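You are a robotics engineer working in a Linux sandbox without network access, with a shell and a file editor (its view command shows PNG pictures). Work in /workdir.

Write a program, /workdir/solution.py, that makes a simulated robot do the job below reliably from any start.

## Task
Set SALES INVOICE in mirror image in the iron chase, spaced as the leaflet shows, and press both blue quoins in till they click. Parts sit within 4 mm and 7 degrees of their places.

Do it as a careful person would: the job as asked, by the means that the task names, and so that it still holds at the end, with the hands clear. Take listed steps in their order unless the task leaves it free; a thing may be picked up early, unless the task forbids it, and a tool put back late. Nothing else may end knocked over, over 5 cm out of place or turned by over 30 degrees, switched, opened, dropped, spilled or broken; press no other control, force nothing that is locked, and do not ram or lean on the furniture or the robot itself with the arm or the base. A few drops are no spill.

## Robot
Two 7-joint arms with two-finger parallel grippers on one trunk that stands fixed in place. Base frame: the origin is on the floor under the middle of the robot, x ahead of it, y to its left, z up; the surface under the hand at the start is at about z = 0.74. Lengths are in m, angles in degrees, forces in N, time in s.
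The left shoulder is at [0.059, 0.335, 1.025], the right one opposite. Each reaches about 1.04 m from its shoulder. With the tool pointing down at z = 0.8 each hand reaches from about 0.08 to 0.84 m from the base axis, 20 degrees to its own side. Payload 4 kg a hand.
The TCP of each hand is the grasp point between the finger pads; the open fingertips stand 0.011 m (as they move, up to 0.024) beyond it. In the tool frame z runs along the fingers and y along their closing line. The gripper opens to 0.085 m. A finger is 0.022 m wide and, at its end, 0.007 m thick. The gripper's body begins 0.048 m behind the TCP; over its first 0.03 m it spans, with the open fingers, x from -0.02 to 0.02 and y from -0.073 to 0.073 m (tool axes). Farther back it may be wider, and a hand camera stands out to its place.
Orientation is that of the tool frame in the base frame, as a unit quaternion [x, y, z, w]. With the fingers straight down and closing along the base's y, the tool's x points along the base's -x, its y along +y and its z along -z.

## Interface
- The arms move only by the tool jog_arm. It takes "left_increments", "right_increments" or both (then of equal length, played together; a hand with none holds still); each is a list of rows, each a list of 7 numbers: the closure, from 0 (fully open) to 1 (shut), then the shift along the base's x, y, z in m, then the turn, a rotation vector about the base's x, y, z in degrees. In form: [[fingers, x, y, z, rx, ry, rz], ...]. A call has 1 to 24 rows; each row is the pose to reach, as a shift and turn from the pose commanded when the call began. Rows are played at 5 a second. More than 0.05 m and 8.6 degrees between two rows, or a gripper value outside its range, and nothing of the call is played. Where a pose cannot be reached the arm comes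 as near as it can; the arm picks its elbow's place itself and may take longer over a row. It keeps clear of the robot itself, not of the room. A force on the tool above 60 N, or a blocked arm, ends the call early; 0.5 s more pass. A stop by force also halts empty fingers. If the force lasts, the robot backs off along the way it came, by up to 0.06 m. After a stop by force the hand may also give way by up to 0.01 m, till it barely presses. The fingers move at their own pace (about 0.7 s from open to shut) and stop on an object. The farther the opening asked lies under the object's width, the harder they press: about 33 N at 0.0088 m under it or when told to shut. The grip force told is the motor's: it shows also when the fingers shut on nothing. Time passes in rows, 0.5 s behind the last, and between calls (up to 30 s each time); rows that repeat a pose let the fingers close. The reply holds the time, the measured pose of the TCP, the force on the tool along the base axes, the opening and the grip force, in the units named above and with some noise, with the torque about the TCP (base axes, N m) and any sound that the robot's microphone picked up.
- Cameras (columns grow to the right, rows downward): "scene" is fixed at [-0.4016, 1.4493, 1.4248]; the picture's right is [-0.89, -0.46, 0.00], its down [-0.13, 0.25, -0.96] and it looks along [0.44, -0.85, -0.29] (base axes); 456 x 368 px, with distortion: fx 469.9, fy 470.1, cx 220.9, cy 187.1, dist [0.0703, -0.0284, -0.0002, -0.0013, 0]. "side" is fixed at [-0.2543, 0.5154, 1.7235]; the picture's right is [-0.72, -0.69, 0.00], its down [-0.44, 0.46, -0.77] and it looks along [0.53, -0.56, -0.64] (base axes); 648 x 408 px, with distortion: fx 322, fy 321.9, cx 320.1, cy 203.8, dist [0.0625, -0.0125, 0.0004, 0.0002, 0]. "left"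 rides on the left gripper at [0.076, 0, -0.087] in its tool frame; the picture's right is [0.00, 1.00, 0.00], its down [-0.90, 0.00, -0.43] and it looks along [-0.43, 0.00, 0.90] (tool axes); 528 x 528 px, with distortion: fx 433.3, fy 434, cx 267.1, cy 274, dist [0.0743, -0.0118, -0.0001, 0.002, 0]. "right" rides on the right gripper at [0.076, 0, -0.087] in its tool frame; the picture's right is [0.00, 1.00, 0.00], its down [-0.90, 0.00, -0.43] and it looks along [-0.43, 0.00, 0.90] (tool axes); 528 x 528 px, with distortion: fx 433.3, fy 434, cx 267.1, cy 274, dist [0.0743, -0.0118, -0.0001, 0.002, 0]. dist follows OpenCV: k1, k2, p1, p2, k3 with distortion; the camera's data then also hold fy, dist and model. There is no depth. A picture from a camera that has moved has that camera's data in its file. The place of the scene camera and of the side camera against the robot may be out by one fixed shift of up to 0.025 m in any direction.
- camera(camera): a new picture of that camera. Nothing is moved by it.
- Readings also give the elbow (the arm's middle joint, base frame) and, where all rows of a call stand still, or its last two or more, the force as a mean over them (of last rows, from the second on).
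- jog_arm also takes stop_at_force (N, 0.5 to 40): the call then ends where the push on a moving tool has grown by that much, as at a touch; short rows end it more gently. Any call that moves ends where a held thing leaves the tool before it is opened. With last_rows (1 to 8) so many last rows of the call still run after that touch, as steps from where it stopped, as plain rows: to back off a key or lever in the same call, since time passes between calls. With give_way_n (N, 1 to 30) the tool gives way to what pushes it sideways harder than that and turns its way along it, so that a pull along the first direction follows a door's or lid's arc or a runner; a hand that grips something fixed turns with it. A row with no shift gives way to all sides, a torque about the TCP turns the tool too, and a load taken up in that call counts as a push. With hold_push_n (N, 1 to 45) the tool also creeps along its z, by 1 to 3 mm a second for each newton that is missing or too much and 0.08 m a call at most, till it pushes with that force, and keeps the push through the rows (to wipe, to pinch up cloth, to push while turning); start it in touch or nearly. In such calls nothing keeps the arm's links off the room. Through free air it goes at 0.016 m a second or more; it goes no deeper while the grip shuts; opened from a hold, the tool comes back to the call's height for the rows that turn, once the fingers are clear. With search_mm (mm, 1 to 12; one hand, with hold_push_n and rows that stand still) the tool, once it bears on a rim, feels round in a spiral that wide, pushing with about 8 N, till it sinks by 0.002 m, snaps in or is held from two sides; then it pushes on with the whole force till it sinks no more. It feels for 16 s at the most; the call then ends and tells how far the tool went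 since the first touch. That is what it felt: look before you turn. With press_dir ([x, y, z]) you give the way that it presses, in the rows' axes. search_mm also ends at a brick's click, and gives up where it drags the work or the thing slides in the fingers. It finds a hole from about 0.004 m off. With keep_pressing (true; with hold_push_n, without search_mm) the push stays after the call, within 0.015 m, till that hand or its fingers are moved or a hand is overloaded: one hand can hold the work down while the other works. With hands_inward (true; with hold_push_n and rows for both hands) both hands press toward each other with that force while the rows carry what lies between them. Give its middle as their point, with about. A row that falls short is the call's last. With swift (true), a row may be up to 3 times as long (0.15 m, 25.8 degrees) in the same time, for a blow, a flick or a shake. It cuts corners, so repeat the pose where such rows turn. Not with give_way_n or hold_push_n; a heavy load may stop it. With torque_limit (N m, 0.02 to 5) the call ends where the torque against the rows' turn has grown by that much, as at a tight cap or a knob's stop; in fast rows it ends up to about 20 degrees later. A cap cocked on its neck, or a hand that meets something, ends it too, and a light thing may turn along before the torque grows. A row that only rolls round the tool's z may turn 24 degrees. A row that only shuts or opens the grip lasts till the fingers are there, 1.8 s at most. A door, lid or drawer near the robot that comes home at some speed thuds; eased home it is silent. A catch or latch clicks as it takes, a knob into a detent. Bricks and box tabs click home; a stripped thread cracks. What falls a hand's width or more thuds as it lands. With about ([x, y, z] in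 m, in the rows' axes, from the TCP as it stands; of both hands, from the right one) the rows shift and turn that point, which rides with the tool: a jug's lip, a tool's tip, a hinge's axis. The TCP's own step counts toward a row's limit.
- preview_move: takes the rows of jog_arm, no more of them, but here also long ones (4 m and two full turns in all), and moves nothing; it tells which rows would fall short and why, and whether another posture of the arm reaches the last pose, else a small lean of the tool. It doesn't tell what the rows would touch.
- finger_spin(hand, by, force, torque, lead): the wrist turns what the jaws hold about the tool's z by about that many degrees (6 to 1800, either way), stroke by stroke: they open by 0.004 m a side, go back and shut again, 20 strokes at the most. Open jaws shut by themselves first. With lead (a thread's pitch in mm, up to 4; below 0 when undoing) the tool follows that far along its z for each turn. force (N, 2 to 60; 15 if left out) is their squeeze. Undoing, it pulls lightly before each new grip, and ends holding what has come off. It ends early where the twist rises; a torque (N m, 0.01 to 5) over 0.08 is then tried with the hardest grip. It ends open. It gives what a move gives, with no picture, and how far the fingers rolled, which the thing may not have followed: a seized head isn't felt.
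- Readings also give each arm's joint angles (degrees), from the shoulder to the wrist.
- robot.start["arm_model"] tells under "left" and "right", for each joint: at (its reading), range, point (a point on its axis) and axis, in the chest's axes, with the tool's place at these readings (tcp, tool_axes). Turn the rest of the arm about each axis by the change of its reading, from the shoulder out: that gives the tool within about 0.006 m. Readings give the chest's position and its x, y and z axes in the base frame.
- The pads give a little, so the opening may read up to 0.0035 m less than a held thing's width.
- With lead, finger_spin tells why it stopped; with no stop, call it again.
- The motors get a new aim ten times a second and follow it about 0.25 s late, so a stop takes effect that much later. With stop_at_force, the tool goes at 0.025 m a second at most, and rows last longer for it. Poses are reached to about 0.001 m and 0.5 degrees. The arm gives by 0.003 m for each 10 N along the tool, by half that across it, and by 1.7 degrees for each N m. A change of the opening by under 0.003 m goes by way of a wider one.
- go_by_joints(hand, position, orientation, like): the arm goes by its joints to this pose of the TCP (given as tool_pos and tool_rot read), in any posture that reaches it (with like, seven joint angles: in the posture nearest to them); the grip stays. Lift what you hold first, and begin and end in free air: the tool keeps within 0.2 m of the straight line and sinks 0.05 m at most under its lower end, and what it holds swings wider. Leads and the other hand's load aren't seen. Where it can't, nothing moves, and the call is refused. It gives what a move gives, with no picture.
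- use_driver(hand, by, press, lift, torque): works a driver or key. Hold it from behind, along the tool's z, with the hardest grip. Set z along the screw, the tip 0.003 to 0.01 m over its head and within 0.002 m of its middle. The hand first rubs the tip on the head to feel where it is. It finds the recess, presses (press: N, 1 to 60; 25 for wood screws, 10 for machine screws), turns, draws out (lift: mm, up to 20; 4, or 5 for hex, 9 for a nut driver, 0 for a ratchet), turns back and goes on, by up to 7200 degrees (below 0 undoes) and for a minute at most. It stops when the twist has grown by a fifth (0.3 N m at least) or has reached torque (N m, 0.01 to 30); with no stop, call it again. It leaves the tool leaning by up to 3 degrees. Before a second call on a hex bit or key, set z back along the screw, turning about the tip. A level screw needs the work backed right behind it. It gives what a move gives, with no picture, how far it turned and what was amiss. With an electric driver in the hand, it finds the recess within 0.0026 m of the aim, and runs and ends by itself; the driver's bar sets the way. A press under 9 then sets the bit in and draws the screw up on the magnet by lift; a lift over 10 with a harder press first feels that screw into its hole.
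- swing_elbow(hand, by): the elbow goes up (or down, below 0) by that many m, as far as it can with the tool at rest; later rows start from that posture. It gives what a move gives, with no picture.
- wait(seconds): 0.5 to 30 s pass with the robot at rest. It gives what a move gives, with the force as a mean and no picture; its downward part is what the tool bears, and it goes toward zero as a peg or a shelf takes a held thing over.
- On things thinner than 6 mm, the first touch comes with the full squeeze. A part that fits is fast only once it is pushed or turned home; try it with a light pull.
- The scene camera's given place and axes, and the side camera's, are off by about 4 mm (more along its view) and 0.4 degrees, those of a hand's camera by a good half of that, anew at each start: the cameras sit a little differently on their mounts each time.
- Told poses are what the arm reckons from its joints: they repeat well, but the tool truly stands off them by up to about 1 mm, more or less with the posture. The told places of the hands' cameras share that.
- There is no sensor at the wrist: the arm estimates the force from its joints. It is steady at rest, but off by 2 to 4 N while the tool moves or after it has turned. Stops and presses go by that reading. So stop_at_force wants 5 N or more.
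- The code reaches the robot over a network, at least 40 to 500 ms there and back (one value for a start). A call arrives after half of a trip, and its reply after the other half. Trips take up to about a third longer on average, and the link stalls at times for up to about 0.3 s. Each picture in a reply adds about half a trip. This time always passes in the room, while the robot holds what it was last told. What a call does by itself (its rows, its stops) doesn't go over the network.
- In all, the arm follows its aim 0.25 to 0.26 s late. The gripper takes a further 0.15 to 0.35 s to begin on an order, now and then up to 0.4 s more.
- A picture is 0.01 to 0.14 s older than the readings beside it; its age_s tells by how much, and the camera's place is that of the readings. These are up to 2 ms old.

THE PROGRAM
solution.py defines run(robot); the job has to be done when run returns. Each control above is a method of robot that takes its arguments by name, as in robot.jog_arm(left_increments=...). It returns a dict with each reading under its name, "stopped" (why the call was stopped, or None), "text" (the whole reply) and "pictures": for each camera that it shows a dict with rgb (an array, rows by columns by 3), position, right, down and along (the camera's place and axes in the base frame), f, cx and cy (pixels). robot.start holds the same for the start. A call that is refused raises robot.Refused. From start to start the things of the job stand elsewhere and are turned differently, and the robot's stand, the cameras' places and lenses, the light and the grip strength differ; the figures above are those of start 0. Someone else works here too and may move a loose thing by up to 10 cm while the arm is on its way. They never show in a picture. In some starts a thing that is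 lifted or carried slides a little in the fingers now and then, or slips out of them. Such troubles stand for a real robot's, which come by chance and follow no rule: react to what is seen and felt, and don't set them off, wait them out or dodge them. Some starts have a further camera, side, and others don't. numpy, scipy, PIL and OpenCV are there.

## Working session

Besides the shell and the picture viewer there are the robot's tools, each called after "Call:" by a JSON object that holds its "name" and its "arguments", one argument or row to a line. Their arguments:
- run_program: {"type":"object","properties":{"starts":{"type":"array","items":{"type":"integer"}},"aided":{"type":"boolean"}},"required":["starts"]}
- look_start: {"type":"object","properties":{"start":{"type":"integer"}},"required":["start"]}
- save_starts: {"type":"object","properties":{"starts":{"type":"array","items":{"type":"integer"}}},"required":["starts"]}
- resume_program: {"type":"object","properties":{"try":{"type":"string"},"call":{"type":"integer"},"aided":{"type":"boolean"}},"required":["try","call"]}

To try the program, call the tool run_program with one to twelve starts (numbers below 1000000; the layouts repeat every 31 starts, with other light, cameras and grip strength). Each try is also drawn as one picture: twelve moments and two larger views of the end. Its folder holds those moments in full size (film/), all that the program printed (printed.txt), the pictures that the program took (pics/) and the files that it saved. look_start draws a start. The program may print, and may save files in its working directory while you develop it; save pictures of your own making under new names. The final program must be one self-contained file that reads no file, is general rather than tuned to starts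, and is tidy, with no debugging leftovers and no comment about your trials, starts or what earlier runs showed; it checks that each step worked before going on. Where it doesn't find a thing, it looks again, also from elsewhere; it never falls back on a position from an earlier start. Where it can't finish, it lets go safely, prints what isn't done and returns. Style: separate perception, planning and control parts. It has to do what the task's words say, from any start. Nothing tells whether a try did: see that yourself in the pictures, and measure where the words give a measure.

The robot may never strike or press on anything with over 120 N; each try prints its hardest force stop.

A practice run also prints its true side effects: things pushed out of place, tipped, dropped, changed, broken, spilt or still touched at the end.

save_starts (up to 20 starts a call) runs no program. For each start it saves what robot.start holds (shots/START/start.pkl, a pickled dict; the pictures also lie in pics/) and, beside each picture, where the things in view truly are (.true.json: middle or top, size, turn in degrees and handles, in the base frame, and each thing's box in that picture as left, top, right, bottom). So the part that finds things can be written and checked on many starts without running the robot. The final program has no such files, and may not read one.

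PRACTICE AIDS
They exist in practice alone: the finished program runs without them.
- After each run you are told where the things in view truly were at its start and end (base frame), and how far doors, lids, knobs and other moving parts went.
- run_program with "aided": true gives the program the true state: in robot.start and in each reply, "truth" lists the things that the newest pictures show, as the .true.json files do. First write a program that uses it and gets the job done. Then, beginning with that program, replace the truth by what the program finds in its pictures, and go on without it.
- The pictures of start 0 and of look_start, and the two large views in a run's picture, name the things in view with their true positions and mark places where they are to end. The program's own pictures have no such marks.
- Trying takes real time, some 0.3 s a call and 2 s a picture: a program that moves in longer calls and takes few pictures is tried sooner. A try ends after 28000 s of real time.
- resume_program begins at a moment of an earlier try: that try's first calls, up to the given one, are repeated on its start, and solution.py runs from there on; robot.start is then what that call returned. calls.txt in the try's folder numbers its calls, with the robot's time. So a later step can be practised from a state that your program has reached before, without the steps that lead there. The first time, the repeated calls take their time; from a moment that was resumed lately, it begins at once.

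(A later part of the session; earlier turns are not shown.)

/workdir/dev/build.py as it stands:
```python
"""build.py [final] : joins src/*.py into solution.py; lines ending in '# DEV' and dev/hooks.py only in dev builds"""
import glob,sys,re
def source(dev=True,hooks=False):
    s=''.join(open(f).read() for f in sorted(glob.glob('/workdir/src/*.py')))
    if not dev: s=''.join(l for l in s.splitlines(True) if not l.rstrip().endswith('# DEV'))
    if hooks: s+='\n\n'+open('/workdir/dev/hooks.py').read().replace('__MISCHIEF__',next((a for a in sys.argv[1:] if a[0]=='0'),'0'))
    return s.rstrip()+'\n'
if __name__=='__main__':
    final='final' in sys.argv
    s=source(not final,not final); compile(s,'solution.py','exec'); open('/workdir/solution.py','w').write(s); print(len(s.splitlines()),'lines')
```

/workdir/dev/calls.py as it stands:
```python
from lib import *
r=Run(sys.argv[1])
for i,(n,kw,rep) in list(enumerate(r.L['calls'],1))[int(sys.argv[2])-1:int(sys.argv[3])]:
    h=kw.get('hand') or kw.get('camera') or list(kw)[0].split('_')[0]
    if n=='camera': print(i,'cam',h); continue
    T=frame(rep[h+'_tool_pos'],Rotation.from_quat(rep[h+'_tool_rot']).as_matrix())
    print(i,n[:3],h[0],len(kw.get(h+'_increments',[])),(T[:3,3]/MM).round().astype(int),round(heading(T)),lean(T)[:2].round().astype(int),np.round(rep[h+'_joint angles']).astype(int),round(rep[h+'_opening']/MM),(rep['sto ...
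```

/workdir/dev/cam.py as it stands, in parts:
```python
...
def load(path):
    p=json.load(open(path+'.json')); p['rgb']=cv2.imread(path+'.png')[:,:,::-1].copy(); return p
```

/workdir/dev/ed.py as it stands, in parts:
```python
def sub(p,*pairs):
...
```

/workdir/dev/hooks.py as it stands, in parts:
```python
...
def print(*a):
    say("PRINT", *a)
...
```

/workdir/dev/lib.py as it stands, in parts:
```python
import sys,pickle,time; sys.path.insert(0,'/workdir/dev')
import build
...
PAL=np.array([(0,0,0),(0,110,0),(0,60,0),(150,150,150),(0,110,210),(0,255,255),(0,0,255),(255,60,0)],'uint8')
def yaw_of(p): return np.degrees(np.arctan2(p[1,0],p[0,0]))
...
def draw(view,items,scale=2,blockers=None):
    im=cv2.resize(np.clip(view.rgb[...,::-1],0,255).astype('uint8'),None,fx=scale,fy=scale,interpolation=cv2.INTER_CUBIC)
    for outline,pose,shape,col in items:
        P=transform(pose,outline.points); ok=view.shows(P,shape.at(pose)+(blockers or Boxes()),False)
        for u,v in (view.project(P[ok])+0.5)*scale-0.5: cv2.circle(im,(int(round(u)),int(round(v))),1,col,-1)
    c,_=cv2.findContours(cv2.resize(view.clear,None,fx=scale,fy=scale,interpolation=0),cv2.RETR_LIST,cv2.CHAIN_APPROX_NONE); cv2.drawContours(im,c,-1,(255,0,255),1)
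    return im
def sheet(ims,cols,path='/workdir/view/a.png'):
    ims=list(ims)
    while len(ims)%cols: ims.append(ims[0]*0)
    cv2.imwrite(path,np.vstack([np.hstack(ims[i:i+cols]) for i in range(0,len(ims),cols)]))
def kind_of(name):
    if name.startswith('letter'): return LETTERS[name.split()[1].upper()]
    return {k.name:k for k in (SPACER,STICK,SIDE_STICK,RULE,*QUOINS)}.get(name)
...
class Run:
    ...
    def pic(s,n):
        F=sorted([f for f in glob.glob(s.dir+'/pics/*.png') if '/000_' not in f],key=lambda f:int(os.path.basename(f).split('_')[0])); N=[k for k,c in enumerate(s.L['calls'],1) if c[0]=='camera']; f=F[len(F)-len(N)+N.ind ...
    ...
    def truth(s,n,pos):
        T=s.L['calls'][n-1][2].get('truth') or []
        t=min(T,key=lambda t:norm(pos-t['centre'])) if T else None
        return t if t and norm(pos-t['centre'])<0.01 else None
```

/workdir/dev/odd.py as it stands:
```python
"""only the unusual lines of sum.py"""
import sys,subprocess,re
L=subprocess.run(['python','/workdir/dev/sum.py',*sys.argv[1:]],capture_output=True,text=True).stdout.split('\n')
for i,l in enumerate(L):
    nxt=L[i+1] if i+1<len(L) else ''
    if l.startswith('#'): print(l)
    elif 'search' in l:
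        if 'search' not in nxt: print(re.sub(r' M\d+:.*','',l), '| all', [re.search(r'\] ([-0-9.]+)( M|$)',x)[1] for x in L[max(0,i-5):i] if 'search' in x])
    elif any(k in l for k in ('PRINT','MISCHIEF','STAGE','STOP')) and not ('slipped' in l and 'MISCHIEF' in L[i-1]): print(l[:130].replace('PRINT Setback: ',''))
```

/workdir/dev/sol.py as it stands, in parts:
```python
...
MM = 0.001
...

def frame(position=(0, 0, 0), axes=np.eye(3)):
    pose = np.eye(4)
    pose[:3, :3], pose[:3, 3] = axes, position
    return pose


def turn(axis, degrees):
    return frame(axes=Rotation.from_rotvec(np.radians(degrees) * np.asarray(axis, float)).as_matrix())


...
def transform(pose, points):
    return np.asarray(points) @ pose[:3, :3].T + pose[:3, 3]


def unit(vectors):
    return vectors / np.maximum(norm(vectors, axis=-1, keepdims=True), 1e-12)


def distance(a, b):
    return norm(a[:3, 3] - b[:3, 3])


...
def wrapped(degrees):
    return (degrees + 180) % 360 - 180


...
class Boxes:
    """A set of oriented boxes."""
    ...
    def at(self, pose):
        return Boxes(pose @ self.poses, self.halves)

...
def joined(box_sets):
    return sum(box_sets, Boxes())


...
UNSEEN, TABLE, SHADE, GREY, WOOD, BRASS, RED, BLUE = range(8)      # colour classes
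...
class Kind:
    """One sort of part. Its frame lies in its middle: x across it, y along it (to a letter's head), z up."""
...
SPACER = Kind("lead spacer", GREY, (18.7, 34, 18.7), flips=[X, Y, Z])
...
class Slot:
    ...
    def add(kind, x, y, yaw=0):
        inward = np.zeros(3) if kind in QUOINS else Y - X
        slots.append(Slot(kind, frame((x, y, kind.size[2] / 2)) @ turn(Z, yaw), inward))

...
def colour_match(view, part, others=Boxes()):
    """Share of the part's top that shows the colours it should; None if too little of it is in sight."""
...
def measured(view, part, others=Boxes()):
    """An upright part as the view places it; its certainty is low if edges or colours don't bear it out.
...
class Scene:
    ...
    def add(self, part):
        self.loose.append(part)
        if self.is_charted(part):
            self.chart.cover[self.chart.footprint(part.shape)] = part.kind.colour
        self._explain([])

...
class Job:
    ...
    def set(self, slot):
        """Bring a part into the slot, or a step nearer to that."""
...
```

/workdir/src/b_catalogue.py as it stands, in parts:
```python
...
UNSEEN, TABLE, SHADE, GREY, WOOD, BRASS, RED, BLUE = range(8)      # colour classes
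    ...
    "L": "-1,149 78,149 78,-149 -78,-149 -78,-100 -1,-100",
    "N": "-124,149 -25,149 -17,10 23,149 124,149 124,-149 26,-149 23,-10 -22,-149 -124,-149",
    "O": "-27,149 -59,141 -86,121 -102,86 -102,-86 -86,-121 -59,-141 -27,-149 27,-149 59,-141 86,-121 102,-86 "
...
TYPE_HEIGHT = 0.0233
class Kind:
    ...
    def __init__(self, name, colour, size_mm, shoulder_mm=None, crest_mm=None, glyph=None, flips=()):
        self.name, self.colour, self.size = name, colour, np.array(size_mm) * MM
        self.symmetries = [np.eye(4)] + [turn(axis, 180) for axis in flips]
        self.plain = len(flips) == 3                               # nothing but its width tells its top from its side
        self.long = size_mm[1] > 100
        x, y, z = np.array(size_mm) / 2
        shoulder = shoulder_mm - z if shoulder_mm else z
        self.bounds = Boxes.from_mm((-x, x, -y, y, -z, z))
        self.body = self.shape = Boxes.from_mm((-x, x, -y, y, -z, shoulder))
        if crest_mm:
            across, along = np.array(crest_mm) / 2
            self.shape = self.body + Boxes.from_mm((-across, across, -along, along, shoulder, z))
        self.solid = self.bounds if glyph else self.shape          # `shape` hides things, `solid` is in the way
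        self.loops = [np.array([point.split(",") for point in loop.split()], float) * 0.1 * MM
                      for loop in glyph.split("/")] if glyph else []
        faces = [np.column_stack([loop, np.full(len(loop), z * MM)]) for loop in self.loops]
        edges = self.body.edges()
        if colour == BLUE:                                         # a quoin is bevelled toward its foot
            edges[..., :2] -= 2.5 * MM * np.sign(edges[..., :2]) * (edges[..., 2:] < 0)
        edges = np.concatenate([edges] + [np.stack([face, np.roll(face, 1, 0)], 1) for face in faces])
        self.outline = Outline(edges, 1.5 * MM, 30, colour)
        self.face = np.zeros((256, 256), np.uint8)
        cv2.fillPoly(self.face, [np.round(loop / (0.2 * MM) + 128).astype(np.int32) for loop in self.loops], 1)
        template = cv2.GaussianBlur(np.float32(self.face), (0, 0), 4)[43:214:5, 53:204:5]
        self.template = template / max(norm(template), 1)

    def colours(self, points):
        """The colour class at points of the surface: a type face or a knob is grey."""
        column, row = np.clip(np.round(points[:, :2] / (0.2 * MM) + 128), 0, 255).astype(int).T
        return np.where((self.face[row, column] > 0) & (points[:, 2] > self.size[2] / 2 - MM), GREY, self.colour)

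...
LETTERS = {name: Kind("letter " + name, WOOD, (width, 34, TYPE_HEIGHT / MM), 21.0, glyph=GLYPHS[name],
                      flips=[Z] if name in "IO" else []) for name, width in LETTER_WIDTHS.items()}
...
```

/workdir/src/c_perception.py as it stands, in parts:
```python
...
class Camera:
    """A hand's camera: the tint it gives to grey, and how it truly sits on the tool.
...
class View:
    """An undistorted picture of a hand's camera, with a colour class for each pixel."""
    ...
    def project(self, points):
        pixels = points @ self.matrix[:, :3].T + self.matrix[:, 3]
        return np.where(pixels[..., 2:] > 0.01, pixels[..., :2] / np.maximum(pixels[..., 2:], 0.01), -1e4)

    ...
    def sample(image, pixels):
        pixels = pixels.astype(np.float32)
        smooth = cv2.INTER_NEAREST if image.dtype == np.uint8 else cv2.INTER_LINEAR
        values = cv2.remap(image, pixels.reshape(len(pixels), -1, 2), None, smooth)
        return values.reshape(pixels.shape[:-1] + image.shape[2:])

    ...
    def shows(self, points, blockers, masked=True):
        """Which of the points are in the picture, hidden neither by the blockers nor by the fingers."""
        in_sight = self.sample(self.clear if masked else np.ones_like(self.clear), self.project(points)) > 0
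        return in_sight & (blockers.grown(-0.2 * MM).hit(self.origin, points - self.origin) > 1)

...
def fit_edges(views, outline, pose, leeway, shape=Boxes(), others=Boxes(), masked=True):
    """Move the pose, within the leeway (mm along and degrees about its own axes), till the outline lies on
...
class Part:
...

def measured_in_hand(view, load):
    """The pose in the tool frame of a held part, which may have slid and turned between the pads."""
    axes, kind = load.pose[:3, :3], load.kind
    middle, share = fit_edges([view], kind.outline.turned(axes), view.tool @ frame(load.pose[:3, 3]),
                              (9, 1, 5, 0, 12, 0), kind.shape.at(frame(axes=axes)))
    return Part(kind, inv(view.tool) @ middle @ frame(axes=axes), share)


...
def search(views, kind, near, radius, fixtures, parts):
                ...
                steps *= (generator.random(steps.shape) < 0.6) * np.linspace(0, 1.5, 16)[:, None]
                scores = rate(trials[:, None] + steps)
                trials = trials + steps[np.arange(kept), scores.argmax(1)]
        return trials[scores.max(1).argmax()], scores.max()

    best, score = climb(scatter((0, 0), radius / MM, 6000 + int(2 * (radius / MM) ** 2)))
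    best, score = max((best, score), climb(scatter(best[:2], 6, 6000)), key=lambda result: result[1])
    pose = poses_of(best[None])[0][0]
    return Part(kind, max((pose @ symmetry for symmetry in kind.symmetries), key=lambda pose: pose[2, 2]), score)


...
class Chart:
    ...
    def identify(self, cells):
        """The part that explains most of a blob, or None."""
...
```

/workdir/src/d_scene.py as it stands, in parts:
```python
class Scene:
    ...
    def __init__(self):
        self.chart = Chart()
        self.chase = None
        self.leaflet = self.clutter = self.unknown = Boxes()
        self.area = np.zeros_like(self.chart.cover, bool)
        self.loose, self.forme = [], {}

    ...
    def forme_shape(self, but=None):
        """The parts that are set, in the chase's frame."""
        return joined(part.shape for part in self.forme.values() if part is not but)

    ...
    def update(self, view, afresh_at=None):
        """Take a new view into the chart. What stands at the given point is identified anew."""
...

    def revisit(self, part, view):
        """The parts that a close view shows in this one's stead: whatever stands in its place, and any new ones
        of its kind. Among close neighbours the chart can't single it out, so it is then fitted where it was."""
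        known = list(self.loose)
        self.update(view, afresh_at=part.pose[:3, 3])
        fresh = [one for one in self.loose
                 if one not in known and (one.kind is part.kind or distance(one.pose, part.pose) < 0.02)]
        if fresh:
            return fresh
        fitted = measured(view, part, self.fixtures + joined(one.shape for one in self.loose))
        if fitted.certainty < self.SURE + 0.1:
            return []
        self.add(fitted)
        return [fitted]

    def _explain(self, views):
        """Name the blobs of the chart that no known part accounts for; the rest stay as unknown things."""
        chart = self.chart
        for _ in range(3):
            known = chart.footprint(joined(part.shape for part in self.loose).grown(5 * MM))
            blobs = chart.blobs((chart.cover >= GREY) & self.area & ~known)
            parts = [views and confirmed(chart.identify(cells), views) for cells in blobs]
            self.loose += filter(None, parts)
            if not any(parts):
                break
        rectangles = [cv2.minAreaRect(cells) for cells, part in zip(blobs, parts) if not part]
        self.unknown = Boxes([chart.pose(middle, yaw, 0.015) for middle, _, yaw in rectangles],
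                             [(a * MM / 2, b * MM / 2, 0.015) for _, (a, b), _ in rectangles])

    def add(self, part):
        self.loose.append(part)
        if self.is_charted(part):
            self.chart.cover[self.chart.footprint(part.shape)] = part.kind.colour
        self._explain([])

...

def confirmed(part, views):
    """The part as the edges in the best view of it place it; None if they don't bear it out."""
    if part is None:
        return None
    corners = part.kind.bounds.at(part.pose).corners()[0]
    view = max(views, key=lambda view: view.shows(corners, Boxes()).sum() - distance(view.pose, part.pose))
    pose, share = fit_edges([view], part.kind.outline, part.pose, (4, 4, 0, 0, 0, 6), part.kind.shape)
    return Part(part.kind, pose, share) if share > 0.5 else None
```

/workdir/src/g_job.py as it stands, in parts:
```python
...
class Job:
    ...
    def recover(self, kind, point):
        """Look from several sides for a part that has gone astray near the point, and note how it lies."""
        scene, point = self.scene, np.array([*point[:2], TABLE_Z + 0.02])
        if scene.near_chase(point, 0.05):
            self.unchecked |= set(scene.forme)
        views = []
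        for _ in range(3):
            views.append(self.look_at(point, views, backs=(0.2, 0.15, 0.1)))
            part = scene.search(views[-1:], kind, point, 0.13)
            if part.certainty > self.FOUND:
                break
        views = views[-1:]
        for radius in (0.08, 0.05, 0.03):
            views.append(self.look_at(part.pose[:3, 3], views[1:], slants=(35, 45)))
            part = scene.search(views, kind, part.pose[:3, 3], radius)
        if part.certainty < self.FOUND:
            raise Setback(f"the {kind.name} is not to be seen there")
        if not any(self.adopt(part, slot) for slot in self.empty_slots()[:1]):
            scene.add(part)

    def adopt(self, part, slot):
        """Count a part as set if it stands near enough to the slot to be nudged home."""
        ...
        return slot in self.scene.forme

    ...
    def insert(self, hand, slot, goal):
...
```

```bash
cd /workdir && cat > /tmp/e.py <<'E'
import sys; sys.path.insert(0,'/workdir/dev')
from ed import sub
sub('/workdir/src/b_catalogue.py',
('"-124,149 -25,149 -17,10 23,149 124,149 124,-149 26,-149 23,-10 -22,-149 -124,-149"','"-124,149 -25,149 -24,15 20,149 124,149 124,-149 26,-149 25,-3 -25,-149 -124,-149"'))
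sub('/workdir/src/c_perception.py',
('''def measured_in_hand(''','''def face_likeness(view, letter, others):
    """Correlation between a letter's type face and the blend of the colour channels that is most like it."""
    across, along = (np.arange(-half, half, 0.4 * MM) + 0.2 * MM for half in letter.kind.size[:2] / 2 - 0.5 * MM)
    local = np.array(list(itertools.product(across, along, [TYPE_HEIGHT / 2])))
    local = local[view.shows(transform(letter.pose, local), others)]
    if len(local) < 0.6 * len(across) * len(along):
        return 0.0
    ink = letter.kind.colours(local) == GREY
    logs = np.log(view.sample(view.rgb, view.project(transform(letter.pose, local))) + 4)
    ink, logs = ink - ink.mean(), logs - logs.mean(0)
    return norm(logs @ np.linalg.lstsq(logs, ink, rcond=None)[0]) / norm(ink)


def confirmed(part, views, others=Boxes()):
    """The part as the edges in the best view of it place it; None if they don't bear it out.

    A letter is read anew: every type face is tried on it, either way up.
    """
    corners = part.kind.bounds.at(part.pose).corners()[0, 1::2]
    view = max(views, key=lambda view: view.shows(corners, others).sum()
               - distance(view.pose, part.pose) / unit(view.origin - part.pose[:3, 3])[2])
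    letters = LETTERS.values()
    guesses = itertools.product(letters, (0, 180)) if part.kind in letters else [(part.kind, 0)]
    fits = [Part(kind, *fit_edges([view], kind.outline, part.pose @ turn(Z, yaw), (4, 4, 0, 0, 0, 6), kind.shape, others))
            for kind, yaw in guesses]
    best = max(fits, key=lambda fit: 0.3 * fit.certainty + (fit.kind in letters and face_likeness(view, fit, others)))
    return best if best.certainty > 0.5 else None


def measured_in_hand('''))
sub('/workdir/src/d_scene.py',
(('def confirmed(part, views):',None),''),
('''            parts = [views and confirmed(chart.identify(cells), views) for cells in blobs]
''','''            guesses = [views and chart.identify(cells) for cells in blobs]
            parts = [guess and confirmed(guess, views) for guess in guesses]
'''))
sub('/workdir/src/g_job.py',
('''        if not any(self.adopt(part''','''        if kind in LETTERS.values() and part.pose[2, 2] > 0.995:
            part = confirmed(part, views, scene.fixtures + scene.forme_shape().at(scene.chase)) or part
        if not any(self.adopt(part'''))
E
python /tmp/e.py; cd dev; cat > lt3.py <<'E'
from lib import *
from multiprocessing import Pool
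D=pickle.load(open('/tmp/letters.pkl','rb'))
def view_of(d):
    c=Camera.__new__(Camera); vars(c).update(d['cam']); return View(d['pic'],c,d['opening'])
def one(i):
    d=D[i]; v=view_of(d); out={}
    T=d['pose'] if abs(wrapped(yaw_of(d['pose'])-d['yaw']))<90 else d['pose']@turn(Z,180)
    for k,kind in LETTERS.items():
        for f in (0,180)[:3-len(kind.symmetries)]:
            pose,share=fit_edges([v],kind.outline,T@turn(Z,f),(4,4,0,0,0,6),kind.shape)
            out[k,f]=(share,face_likeness(v,Part(kind,pose),Boxes()))
    return out
if __name__=='__main__':
    idx=[i for i,d in enumerate(D) if d['true'] in (sys.argv[1] if sys.argv[1:] else 'ACEILNOSV')]
    R=dict(zip(idx,Pool(2).map(one,idx)))
    for w in ((0,1),(.15,1),(.3,1)):
        print(w)
        for k in LETTERS:
            S=[{h:np.dot(w,s) for h,s in R[i].items()} for i in idx if D[i]['true']==k]
            if not S: continue
            good=np.array([s[k,0] for s in S]); bad=[max((x,h) for h,x in s.items() if h!=(k,0) and not(k=='N'==h[0])) for s in S]; m=good-[b[0] for b in bad]
            print('  ',k,'true %.2f..%.2f'%(good.min(),np.median(good)),'margin min %.2f med %.2f'%(m.min(),np.median(m)),bad[m.argmin()][1], np.sort([s['N',0]-s['N',180] for s in S]).round(3)[[0,1,2,3,4,5,20]] if k=='N' else '')
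E
timeout 570 python lt3.py
```

```text
(0, 1)
   A true 0.88..0.92 margin min 0.10 med 0.18 ('V', 180) 
   C true 0.85..0.91 margin min 0.08 med 0.11 ('O', 0) 
   E true 0.87..0.90 margin min 0.10 med 0.16 ('I', 0) 
   I true 0.80..0.85 margin min 0.02 med 0.11 ('L', 0) 
   L true 0.87..0.91 margin min 0.14 med 0.22 ('I', 0) 
   N true 0.90..0.92 margin min 0.07 med 0.16 ('I', 0) [-0.009 -0.008 -0.004 -0.002 -0.     0.     0.007]
   O true 0.92..0.93 margin min 0.11 med 0.15 ('C', 0) 
   S true 0.87..0.92 margin min 0.12 med 0.15 ('S', 180) 
   V true 0.90..0.93 margin min 0.12 med 0.16 ('A', 180) 
(0.15, 1)
   A true 0.99..1.06 margin min 0.11 med 0.23 ('V', 180) 
   C true 0.95..1.04 margin min 0.06 med 0.10 ('O', 0) 
   E true 0.99..1.02 margin min 0.14 med 0.20 ('I', 0) 
   I true 0.90..0.97 margin min 0.05 med 0.17 ('L', 180) 
   L true 1.00..1.02 margin min 0.19 med 0.26 ('I', 0) 
   N true 1.00..1.03 margin min 0.11 med 0.19 ('I', 0) [-0.017 -0.004 -0.003 -0.002 -0.    -0.     0.007]
   O true 1.03..1.05 margin min 0.12 med 0.17 ('C', 0) 
   S true 0.98..1.04 margin min 0.12 med 0.16 ('S', 180) 
   V true 1.00..1.07 margin min 0.12 med 0.21 ('A', 180) 
(0.3, 1)
   A true 1.10..1.19 margin min 0.12 med 0.27 ('V', 180) 
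   C true 1.06..1.17 margin min 0.04 med 0.09 ('O', 0) 
   E true 1.08..1.13 margin min 0.17 med 0.25 ('L', 0) 
   I true 1.01..1.08 margin min 0.08 med 0.22 ('L', 180) 
   L true 1.11..1.14 margin min 0.23 med 0.29 ('I', 0) 
   N true 1.10..1.15 margin min 0.15 med 0.23 ('I', 0) [-0.026 -0.003 -0.002 -0.001 -0.    -0.     0.009]
   O true 1.15..1.18 margin min 0.14 med 0.19 ('C', 0) 
   S true 1.10..1.17 margin min 0.12 med 0.18 ('S', 180) 
   V true 1.11..1.21 margin min 0.12 med 0.26 ('A', 180) 
```

```bash
cd /workdir && sed -i 's/0.3 \* fit.certainty + (fit.kind/0.2 * fit.certainty + (fit.kind/' src/c_perception.py && cd dev && cat > lt4.py <<'E'
from lib import *
D=[d for d in pickle.load(open('/tmp/letters.pkl','rb')) if d['true']=='N']
def view_of(d):
    c=Camera.__new__(Camera); vars(c).update(d['cam']); return View(d['pic'],c,d['opening'])
V=[view_of(d) for d in D]
for top,bot in (("-26,149 -23,10 22,149","25,-149 17,-10 -23,-149"),("-25,149 -24,15 20,149","26,-149 25,-3 -25,-149"),("-24,149 -22,25 19,149","26,-149 22,-5 -25,-149"),("-23,149 -22,30 18,149","26,-149 22,-15 -25,-149"),("-24,149 -23,25 21,149","25,-149 23,-15 -24,-149")):
  for w,h in ((124,149),(126,152)):
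    g=f"-124,149 {top} 124,149 124,-149 {bot} -124,-149".replace('124',str(w)).replace('149',str(h))
    kind=Kind("letter N", WOOD, (28.3, 34, TYPE_HEIGHT / MM), 21.0, glyph=g); R=[]
    for d,v in zip(D,V):
        T=d['pose'] if abs(wrapped(yaw_of(d['pose'])-d['yaw']))<90 else d['pose']@turn(Z,180); s=[]
        for f in (0,180):
            pose,share=fit_edges([v],kind.outline,T@turn(Z,f),(4,4,0,0,0,6),kind.shape); s.append((share,face_likeness(v,Part(kind,pose),Boxes())))
        R.append(s)
    R=np.array(R); m=R[:,0]-R[:,1]
    print(top,bot,w,R[:,0].mean(0).round(3),'right: like %.2f both %.2f'%((m[:,1]>0).mean(),(m@(0.2,1)>0).mean()),'z %.1f %.1f'%(m[:,1].mean()/m[:,1].std(),(m@(.2,1)).mean()/(m@(.2,1)).std()))
E
python lt4.py
```

```text
-26,149 -23,10 22,149 25,-149 17,-10 -23,-149 124 [0.765 0.911] right: like 0.86 both 0.88 z 1.0 0.9
-26,149 -23,10 22,149 25,-149 17,-10 -23,-149 126 [0.796 0.878] right: like 0.91 both 0.95 z 1.2 1.3
-25,149 -24,15 20,149 26,-149 25,-3 -25,-149 124 [0.77  0.917] right: like 0.88 both 0.88 z 1.1 1.1
-25,149 -24,15 20,149 26,-149 25,-3 -25,-149 126 [0.801 0.883] right: like 0.98 both 1.00 z 1.4 1.5
-24,149 -22,25 19,149 26,-149 22,-5 -25,-149 124 [0.77  0.918] right: like 0.91 both 0.86 z 1.0 1.0
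-24,149 -22,25 19,149 26,-149 22,-5 -25,-149 126 [0.801 0.887] right: like 0.93 both 0.88 z 1.3 1.3
-23,149 -22,30 18,149 26,-149 22,-15 -25,-149 124 [0.772 0.919] right: like 0.91 both 0.86 z 1.2 1.0
-23,149 -22,30 18,149 26,-149 22,-15 -25,-149 126 [0.804 0.89 ] right: like 1.00 both 1.00 z 1.7 1.6
-24,149 -23,25 21,149 25,-149 23,-15 -24,-149 124 [0.775 0.919] right: like 0.84 both 0.84 z 0.9 0.8
-24,149 -23,25 21,149 25,-149 23,-15 -24,-149 126 [0.806 0.888] right: like 0.95 both 0.95 z 1.4 1.5
```

```bash
cd /workdir && python - <<'E'
import sys; sys.path.insert(0,'/workdir/dev')
from ed import sub
sub('/workdir/src/b_catalogue.py',
('"-124,149 -25,149 -24,15 20,149 124,149 124,-149 26,-149 25,-3 -25,-149 -124,-149"','"-126,152 -23,152 -22,30 18,152 126,152 126,-152 26,-152 22,-15 -25,-152 -126,-152"'))
E
python dev/odd.py 016_start47 016_start10 016_start35 016_start34 016_start45 | cut -c1-170; cd dev; cat > gw.py <<'E'
from lib import *
import collections
G=collections.defaultdict(list)
for name in sorted(os.path.basename(d) for d in glob.glob('/workdir/runs/01*')):
    try: r=Run(name)
    except Exception: continue
    C=r.L['calls']
    for e in r.L['events']:
        if e[0]!='plan': continue
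        _,n,k,h,pose,tool,goal,final=e
        t=r.truth(max(i for i in range(1,n+1) if C[i-1][0]=='camera'),pose[:3,3])
        kind=kind_of(k); w=abs(tool[:3,1]@pose[:3,:3])@kind.size
        o=C[n+1][2].get(h+'_opening')
        if o and t and abs(o-w)<0.004: G[k,round(w/MM),round(t['tilt']/90)*90].append(round(o/MM,1))
for k in sorted(G):
    if len(G[k])>12 or 'spac' in k[0]: print(k,len(G[k]),np.percentile(G[k],[0,10,50,90,100]).round(1) if len(G[k])>10 else G[k])
E
python gw.py
```

```text
# 016_start47
      the letter A slipped out of the fingers
      search 130 letter A 4 [601.1 381.1 753.4] [-1.0, 0.0, 0.0] 1.47 | all ['1.42', '1.46', '1.54']
5 etter A left STAGE c131 w34 H[-0.2 0.1 0.4 -0.7] 0.92 STOP138[0.2 0.3 0.9]
      the lead spacer is no longer where it was
      search 193 lead spacer 4 [786.3 -71.3 749.3] [-1.0, 0.0, 0.0] 0.94 | all ['1.35', '1.02', '0.96']
7 spacer right STAGE c195 w34 H[1.6 0.1 2.5 1.] 0.85
      the brass rule slipped out of the fingers
      search 237 brass rule 4 [770.6 -276.2 751.6] [0.0, 0.0, 1.0] 1.63 | all ['1.81', '1.86', '1.66']
      search 398 red side stick 2 [654.9 -98. 761.8] [0.0, 0.01, 1.0] 1.85 | all []
      search 415 red side stick 2 [656.7 -97.2 761.9] [-0.0, 0.01, 1.0] 1.51 | all ['1.85']
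      search 432 red side stick 2 [656.6 -97.1 761.9] [0.0, 0.01, 1.0] 1.51 | all ['1.85', '1.51']
      the long quoin slipped out of the fingers
      search 460 long quoin 4 [382.2 -227.9 751.3] [0.0, 0.0, 1.0] 1.27 | all ['1.6', '1.42', '1.22']
      the long quoin slipped out of the fingers
      search 478 long quoin 4 [588.6 -11.7 763.3] [0.01, 0.0, 1.0] 1.19 | all ['1.24', '1.14', '1.09']
# 016_start10
      the lead spacer slipped out of the fingers
      search 149 lead spacer 4 [691.7 -252.7 749.3] [1.0, 0.0, 0.0] 0.83 | all ['1.2', '0.91', '0.85']
7 spacer right STAGE c150 w18 H[0.6 0.1 -0.3 0.2] 1.0
7 spacer right STAGE c160 w34 H[0.4 0.1 -0.1 -0.2] 1.0
      the letter E slipped out of the fingers
      search 243 letter E 4 [735.7 384.9 751.6] [0.0, 0.0, 1.0] 1.51 | all ['1.28', '1.49', '1.46']
# 016_start35
      search 329 red side stick 2 [655.4 -50.3 761.6] [0.03, 0.0, 1.0] 1.57 | all []
      search 346 red side stick 2 [655.7 -49.1 761.7] [0.01, -0.01, 1.0] 1.63 | all ['1.57']
      the long quoin didn't click M387:7[2. -0.4] 0.1 0.6 1.0 M387:8[0.4 0.3] 0.7 0.63 1.0
# 016_start34
8 s rule right STAGE c149 w12 H[-0.6 1.4 1.6 -0.5] 0.47
10 etter C left STAGE c191 w23 H[-0.7 -0.2 -0.3 -0.3] 0.93
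18  quoin right STAGE c331 w18
      the long quoin was not between the fingers
      search 344 long quoin 4 [816. -344.7 751.3] [0.0, 0.0, 1.0] 1.19 | all ['1.42', '1.21', '1.07']
18  quoin right STAGE c347 w18 H[-0.6 0.9 0. 1.2] 0.89
# 016_start45
7 spacer right STAGE c138 w18 H[-0.9 0.6 4.3 8.5] 0.96
      search 317 long spacing stick 2 [602.4 37.6 761.7] [-0.0, -0.01, 1.0] 1.5 | all []
      search 332 long spacing stick 2 [604.3 38.9 762.] [-0.01, -0.01, 1.0] 1.26 | all ['1.5']
      search 347 long spacing stick 2 [604.3 39.1 762.1] [0.0, 0.01, 1.0] 1.27 | all ['1.5', '1.26']
('lead spacer', 19, 0) 48 [18.7 18.7 18.8 18.9 18.9]
('lead spacer', 19, 90) 4 [18.7, 18.7, 18.7, 18.8]
('lead spacer', 22, 0) 2 [18.7, 18.8]
('lead spacer', 34, 0) 7 [34.0, 34.0, 34.0, 34.0, 34.0, 34.0, 33.9]
('letter A', 27, 0) 34 [25.7 26.8 26.9 27.2 27.4]
('letter C', 23, 0) 26 [23.  23.1 23.2 23.2 23.3]
('letter E', 20, 0) 52 [19.8 19.9 20.  20.1 20.2]
('letter I', 13, 0) 48 [12.7 12.7 13.2 13.3 13.3]
('letter L', 18, 0) 28 [18.2 18.4 18.4 18.5 18.7]
('letter N', 28, 0) 35 [28.3 28.3 28.4 28.6 28.9]
('letter O', 24, 0) 25 [23.9 23.9 24.4 24.5 24.5]
('letter S', 22, 0) 57 [21.9 22.  22.  22.1 22.1]
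('letter V', 26, 0) 22 [25.5 25.5 25.6 25.7 25.7]
('long spacing stick', 17, 0) 55 [16.6 16.7 16.8 17.3 17.3]
('long spacing stick', 17, 180) 4 [16.7, 17.0, 17.0, 16.8]
('long spacing stick', 19, 90) 4 [19.2, 19.1, 18.7, 18.7]
('long spacing stick', 20, 0) 1 [17.5]
('long spacing stick', 21, 90) 1 [19.9]
('long spacing stick', 22, 0) 1 [17.7]
```

```bash
cd /workdir/dev; cat > tilts.py <<'E'
"""last true tilts and yaws of things in the chase"""
from lib import *
ims=[]
for name in sorted(os.path.basename(d) for p in sys.argv[1:] for d in glob.glob(f'/workdir/runs/{p}*')):
    try: r=Run(name)
    except Exception: continue
    C=r.L['calls']; seen=set()
    for n,c in enumerate(C,1):
        for t in c[2].get('truth') or []:
            if t['tilt']>5 and abs(t['centre'][2]-0.762)<0.004 and n>len(C)-60: seen.add((t['name'],round(t['tilt']/10)*10))
    if seen: print(name,seen)
E
python tilts.py 01; cat > tmp.py <<'E'
from lib import *
ims=[[],[]]
for name in ('016_start47','016_start10','015_start10','015_start16'):
    r=Run(name); got=[[],[]]
    for n,c in enumerate(r.L['calls'],1):
        for t in (c[2].get('truth') or []) if c[0]=='camera' else []:
            if t['name']=='lead spacer' and t['centre'][2]<0.751:
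                p=r.pic(n); d=np.array([p['right'],p['down'],p['along']])@(np.array(t['centre'])-p['position']); u,w=d[:2]/d[2]*p['f']+(p['cx'],p['cy'])
                if 0<d[2]<0.23 and 100<u<430 and 60<w<330:
                    h=int(0.026*p['f']/d[2]); im=cv2.resize(cv2.getRectSubPix(p['rgb'][...,::-1].copy(),(2*h,2*h),(u,w)),(260,260),interpolation=cv2.INTER_CUBIC); cv2.putText(im,f"{name[9:]}:{n} t{t['tilt']}",(4,14),0,0.5,(0,255,255)); got[t['tilt']>45].append(im)
    for k in (0,1): ims[k]+=got[k][-3:]
print([len(i) for i in ims]); sheet(ims[0][:6]+ims[1][:6],6)
E
python tmp.py
```

```text
013_start6 {('long spacing stick', 180)}
015_start10 {('lead spacer', 90)}
015_start14 {('long spacing stick', 180)}
016_start10 {('lead spacer', 90)}
016_start47 {('lead spacer', 90)}
[12, 5]
```

View /workdir/view/a.png

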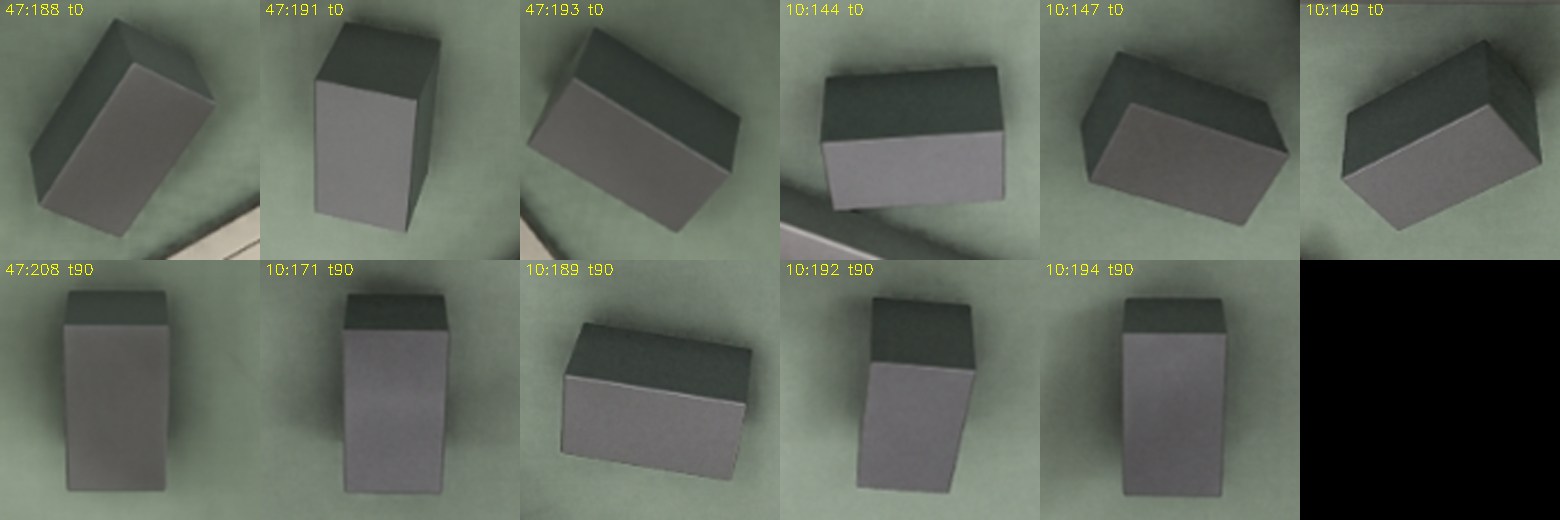

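```bash
cd /workdir/dev; grep -n "no longer" -B3 ../runs/016_start47/log.txt | cut -c1-150; python calls.py 016_start47 180 187; cat > tmp.py <<'E'
from lib import *
r=Run('016_start47'); ims=[]
for n in [k for k in range(178,186) if r.L['calls'][k-1][0]=='camera'][-2:]:
    v=r.view(n); P=Part(SPACER,frame((0.7863,-0.0713,0.7493))@turn(Z,-152)); m=measured(v,P); print(n,m.certainty,sol.measured.share,colour_match(v,m))
    ims+=[draw(v,[(SPACER.outline,m.pose,SPACER.shape,(0,255,0))],1),PAL[v.labels]]
sheet(ims,4)
E
python tmp.py
```

```text
101-   drag 178 [ 6.1  2.2 -0. ] by [ 6.2  3.5 -0. ] [-2.0, -1.5, 6.9] lean [-0.  0.  0.]
102-   chase 182 [ 0.1  0.3 -0.3 -0.3] 0.95 180.0
103-   meas 182 6 tter S [ 0.8 -0.5] 0.0 0.88 0.88
104:PRINT Setback: the lead spacer is no longer where it was
180 jog r 3 [682 -51 851] -93 [0 0] [ 17  65 -25  37  23  82  55] 0 
181 jog r 2 [665 -40 846] -90 [0 0] [ 18  63 -25  43  23  78  55] 59 
182 cam right
183 jog r 10 [786 -74 825] -153 [  7 -13] [ 14  67 -16  36  13  63   5] 59 
184 cam right
185 jog r 5 [740 -90 954] -150 [  5 -15] [ 14  52 -15  46  14  68   4] 59 
186 cam right
187 jog r 17 [767 -79 846] -30 [  5 -14] [  9  65 -35  44  36  63 116] 59 
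182 0 0.5955056179775281 None
184 0.4914285714285714 0.5714285714285714 1.0
```

View /workdir/view/a.png

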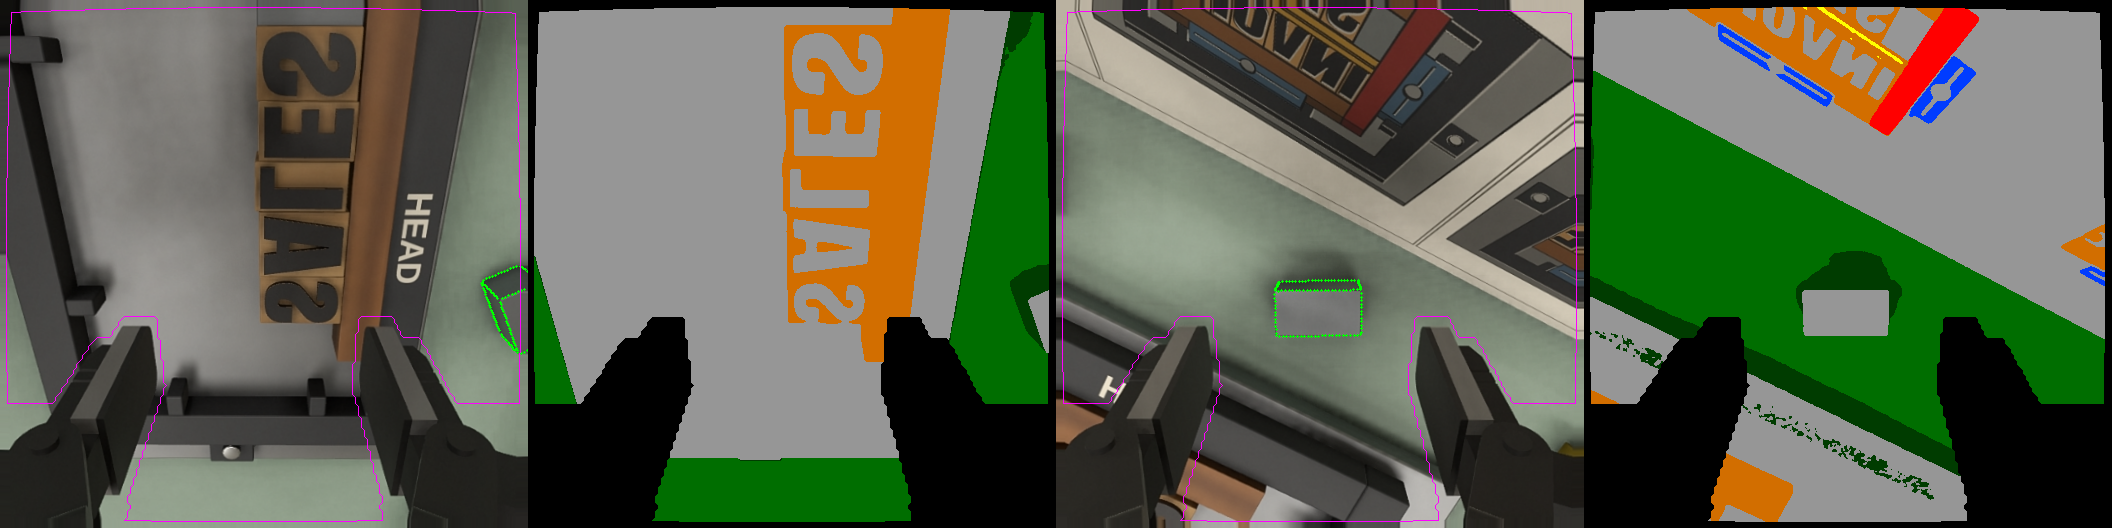

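```bash
cd /workdir && cat > /tmp/e.py <<'E'
import sys; sys.path.insert(0,'/workdir/dev')
from ed import sub
sub('/workdir/src/b_catalogue.py',
('''        self.plain = len''','''        self.look_alikes = self.symmetries + [turn(Y, 90), turn(Y, -90)] * (size_mm[0] == size_mm[2])
        self.plain = len'''))
sub('/workdir/src/c_perception.py',
('''max((pose @ symmetry for symmetry in kind.symmetries), key=lambda pose: pose[2, 2])''','''max(pose @ kind.look_alikes, key=lambda pose: pose[2, 2])'''),
('''    return best if best.certainty > 0.5 else None''','''    return best if best.certainty > (0.35 if (colour_match(view, best, others) or 0) > 0.95 else 0.5) else None'''))
sub('/workdir/src/d_scene.py',
(('    def revisit(self','    def _explain('),'''    def revisit(self, part, view):
        """The parts that a close view shows in this one's stead: whatever stands in its place, and new ones of its
        kind. Among close neighbours the chart can't single a part out; the last search is then believed."""
        known = list(self.loose)
        self.update(view, afresh_at=part.pose[:3, 3])
        fresh = [one for one in self.loose
                 if one not in known and (one.kind is part.kind or distance(one.pose, part.pose) < 0.02)]
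        if not fresh and part is self.last_found:
            fitted = measured(view, part, self.fixtures + joined(one.shape for one in self.loose))
            self.add(fitted if fitted.certainty > self.SURE else part, searched=True)
            return [self.last_found]
        return fresh

'''),
('''    def add(self, part):
        self.loose.append(part)
''','''    def add(self, part, searched=False):
        self.loose.append(part)
        self.last_found = part if searched else None
'''),
('        self.chase = None\n','        self.chase = self.last_found = None\n'))
sub('/workdir/src/g_job.py',('''            scene.add(part)

''','''            scene.add(part, searched=True)

'''))
E
python /tmp/e.py; grep -n "didn't click" -B5 -A3 runs/016_start35/log.txt | cut -c1-200; grep -h " press \|heard" runs/016_*/log.txt | grep -v thud | cut -c1-100 | grep press; grep "== 18" -A3 runs/016_start34/log.txt | cut -c1-200; sed -n '/== 16/,/== 17/p' runs/016_start45/log.txt | grep -v "chase\|!" | cut -c1-120;  sed -n '/== 17/,/== 18/p' runs/016_start47/log.txt | grep -v "chase\|!" | cut -c1-120
```

```text
281-   meas 380 17  stick [ 1.2 -0.7] 0.1 0.63 1.0
282-   meas 380 19  quoin [ 0.3 -0. ] 0.2 0.96 0.96
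283-   chase 382 [ 0.6  0.2  0.3 -0.4] 0.94 112.0
284-   ! 384 jog_arm stopped in row 9 (right hand): the force on the tool changed by as much as was asked; the commanded pose now lies on the row's line, as far along as the tool got
285-   press 384 [0.3 0.3 0.2] [0.0, -0.1, 0.6] lean [-0. -0.  0.]
286:PRINT Setback: the long quoin didn't click
287-   chase 387 [ 0.1  0.3 -0.3 -0.3] 0.85 142.0
288-   meas 387 0  stick [0.4 0.4] 0.3 0.79 1.0
289-   meas 387 1 spacer [ 0.1 -0.5] 0.1 -0.08 None
   press 437 [-0.4  0.1  0.8] [-1.4, 0.1, 2.5] lean [ 0. -0.  0.]
   press 450 [ 0.2 -0.2  0.6] [-1.4, 0.0, 1.7] lean [-0. -0.  0.]
   press 350 [ 1.  -0.2  0.8] [2.2, 0.1, 1.2] lean [-0. -0.  0.]
   press 361 [1.1 0.3 0.4] [-4.0, -0.8, 13.5] lean [-0.  0.  0.]
   press 385 [0.4 0.7 0.8] [-0.2, -0.1, 0.7] lean [-0. -0.  0.]
   press 396 [0.5 0.5 0.3] [-3.0, 0.2, 13.0] lean [-0. -0.  0.]
   press 384 [0.3 0.3 0.2] [0.0, -0.1, 0.6] lean [-0. -0.  0.]
   press 395 [-0.2  0.3  0.6] [-4.4, -4.4, 17.0] lean [-0. -0.  0.]
   press 406 [ 0.6  0.3 -0.1] [-4.7, -3.0, 13.6] lean [-0. -0.  0.]
   press 404 [0.5 0.2 1.4] [-1.0, 0.6, 0.3] lean [-0. -0.  0.]
   press 415 [-0.1 -0.   1.3] [-0.7, -1.2, 1.6] lean [-0.  0.  0.]
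   press 500 [ 0.4 -0.6  0.3] [-4.1, -2.4, 12.9] lean [-0. -0.  0.]
   press 512 [0.1 0.5 0.6] [-0.3, 1.3, 1.7] lean [-0.  0.  0.]
   press 365 [ 0.5 -0.6  0.8] [2.0, 0.1, 0.3] lean [ 0. -0.  0.]
   press 376 [0.1 0.7 1.3] [-2.3, -0.4, 2.7] lean [-0. -0.  0.]
== 18 long quoin right final=False at [ 839.2 -421.5  751.2] yaw 177.0 head 87 lean [ -1. -18.   0.] w 18.0 cost 11.1 call 331 t 613.8
   down 332 True [0.2 0.1 0.5] [ -3  68  12  44 -16  52 -79]
   grip d -12.1
PRINT Setback: the long quoin was not between the fingers
--
== 18 long quoin right final=False at [ 816.9 -344.3  751.2] yaw -0.5 head 89 lean [ -0. -10.   0.] w 18.0 cost 5.9 call 347 t 671.8
   down 348 True [ 0.2 -0.6  0.2] [  4  71  22  35 -22  66 -82]
   grip d 0.9
   held 353 [-0.6  0.9  0.   1.2] 0.89
--
== 18 long quoin right final=True at [457.7   0.3 751.2] yaw 0.4 head -90 lean [ 0. -0.  0.] w 18.0 cost 0.0 call 359 t 694.9
   down 360 True [-0.   0.3 -0.6] [ 30  48 -16  90  17  45  37]
   grip d -0.2
   held 364 [-1.2 -0.3  1.5 -1.4] 0.86
== 16 long spacing stick right final=True at [ 521.1 -316.2  749.3] yaw 71.0 head -19 lean [ 0. -0.  0.] w 16.7 cost 0.0
   down 300 True [ 0.1  0.5 -0.6] [-14  44 -24 102  27  39 136]
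   grip d 0.0
   held 304 [-0.4 -0.1 -1.2  0.3] 0.86
   aside [ 3. -6.  0.] height 14.5 1
   down 305 True [-0.4  0.9  0.9] [32 61 -6 52  6 68 53]
   pressed [ 1.2 -0.1  0. ] eased [-0.6 -0.9 -0.3]
   meas 312 8 s rule [1.5 0.6] 0.0 0.63 1.0
   meas 312 9 tter E [-0.4 -0.1] 0.0 0.94 0.94
   meas 312 10 tter C [-0.3 -0.1] 0.9 0.85 0.85
   meas 312 11 tter I [-0.4 -0.2] 0.0 0.86 0.86
   meas 312 12 tter O [-0.4 -0.2] 0.3 0.85 0.85
   meas 312 13 tter V [-0.5 -0.2] 0.1 0.83 0.83
   meas 312 15 tter I [ 2.1 -1. ] 0.6 0.74 1.0
   meas 312 16  stick [ 0.8 -5.9] 0.9 0.9 1.0
   search 317 long spacing stick 2 [602.4  37.6 761.7] [-0.0, -0.01, 1.0] 1.5
   drag 323 [3.8 1.8 1.4] by [7.9 2.8 0. ] [-10.6, -6.4, 8.7] lean [-0. -0.  0.]
   meas 327 16  stick [ 0.  -3.8] 0.1 0.87 1.0
   search 332 long spacing stick 2 [604.3  38.9 762. ] [-0.01, -0.01, 1.0] 1.26
   drag 338 [3.5 0.1 3.5] by [5.8 2.  0. ] [-5.1, 0.9, 8.3] lean [ 0. -0.  0.]
   meas 342 16  stick [ 0.2 -4. ] 0.0 0.9 1.0
   search 347 long spacing stick 2 [604.3  39.1 762.1] [0.0, 0.01, 1.0] 1.27
   drag 353 [1.8 0.1 0. ] by [6.  2.2 0. ] [-8.4, -0.6, 7.9] lean [-0. -0.  0.]
   meas 357 16  stick [ 0.5 -4.1] 0.2 0.91 1.0
== 17 red side stick right final=True at [ 833.9 -302.3  749.3] yaw 122.6 head -147 lean [ 5. -8.  0.] w 16.7 cost 2.3 c
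== 17 red side stick right final=True at [ 696.8 -534.   749.3] yaw 90.9 head -179 lean [ 0. -0.  0.] w 16.7 cost 0.0 ca
   down 381 True [ 0.7  0.1 -0.7] [-27  68 -29  48  28  70   6]
   grip d 0.4
   held 385 [-0.5  0.2 -1.2 -0.2] 0.99
   aside [ 6. -3.  0.] height 14.5 1
   down 386 True [0.2 0.1 0. ] [  1  70 -59  57  56  78 132]
   pressed [-0.   0.8  0.1] eased [-0.1 -0.1 -0.1]
   meas 393 8 s rule [-0.   0.4] 0.0 0.84 1.0
   meas 393 10 tter C [ 1.  -0.4] 0.4 0 None
   meas 393 15 tter I [ 0.8 -0.8] 0.0 0.8 0.8
   meas 393 16  stick [ 0.  -2.6] 0.0 0.87 1.0
   meas 393 17  stick [ 4.8 -1.9] 1.5 0.92 1.0
   search 398 red side stick 2 [654.9 -98.  761.8] [0.0, 0.01, 1.0] 1.85
   drag 403 [2.4 1.8 0.2] by [3.9 6.8 0. ] [-8.3, -6.8, 8.3] lean [-0.  0.  0.]
   meas 407 17  stick [3.8 0.2] 1.5 0 None
   meas 410 17  stick [ 3.3 -0.2] 1.6 0.9 1.0
   search 415 red side stick 2 [656.7 -97.2 761.9] [-0.0, 0.01, 1.0] 1.51
   drag 420 [3.7 3.3 3.7] by [2.2 5.3 0. ] [-1.4, -4.2, 6.4] lean [-0.  0.  0.]
   meas 424 17  stick [ 3.9 -0.2] 1.6 0 None
   meas 427 17  stick [ 3.3 -0.3] 1.6 0.91 1.0
   search 432 red side stick 2 [656.6 -97.1 761.9] [0.0, 0.01, 1.0] 1.51
   drag 437 [2.6 2.9 4. ] by [2.2 5.3 0. ] [-1.5, -4.2, 7.5] lean [-0.  0.  0.]
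   meas 441 17  stick [ 3.7 -0.2] 1.5 0 None
   meas 444 17  stick [ 3.3 -0.3] 1.6 0.91 1.0
== 18 long quoin right final=True at [ 380.8 -229.2  751.2] yaw 84.0 head 174 lean [ 0. -0.  0.] w 18.0 cost 0.0 call 44
```

```bash
cd /workdir/dev; cat > tmp.py <<'E'
from lib import *
ims=[]
for name,n in (('016_start45',312),('016_start45',357),('016_start47',444)):
    ims.append(Run(name).pic(n)['rgb'][...,::-1])
sheet(ims,3)
r=Run('016_start45')
for t in r.L['calls'][356][2]['truth']: print(t['name'],t['centre'],t['yaw'],t['tilt'])
E
python tmp.py
```

```text
letter s block [0.682, -0.004, 0.764] -90.0 0
letter a block [0.682, 0.02, 0.764] -90.0 0
letter l block [0.682, 0.043, 0.764] -90.0 0
letter e block [0.635, 0.103, 0.764] -90.0 0
letter s block [0.682, 0.083, 0.764] -90.0 0
letter i block [0.635, 0.063, 0.764] -90.0 0
letter n block [0.635, -0.008, 0.764] 90.0 0
letter v block [0.635, 0.019, 0.764] -90.0 0
letter o block [0.632, 0.044, 0.764] -91.0 0
letter i block [0.635, -0.029, 0.764] 90.0 0
letter c block [0.635, 0.081, 0.764] -90.0 0
letter e block [0.682, 0.062, 0.764] -90.0 0
lead spacer [0.682, 0.103, 0.761] 90.0 0
lead spacer [0.682, -0.025, 0.761] 90.0 0
long spacing stick [0.707, 0.038, 0.761] -90.0 0
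long spacing stick [0.606, 0.038, 0.761] 90.0 0
```

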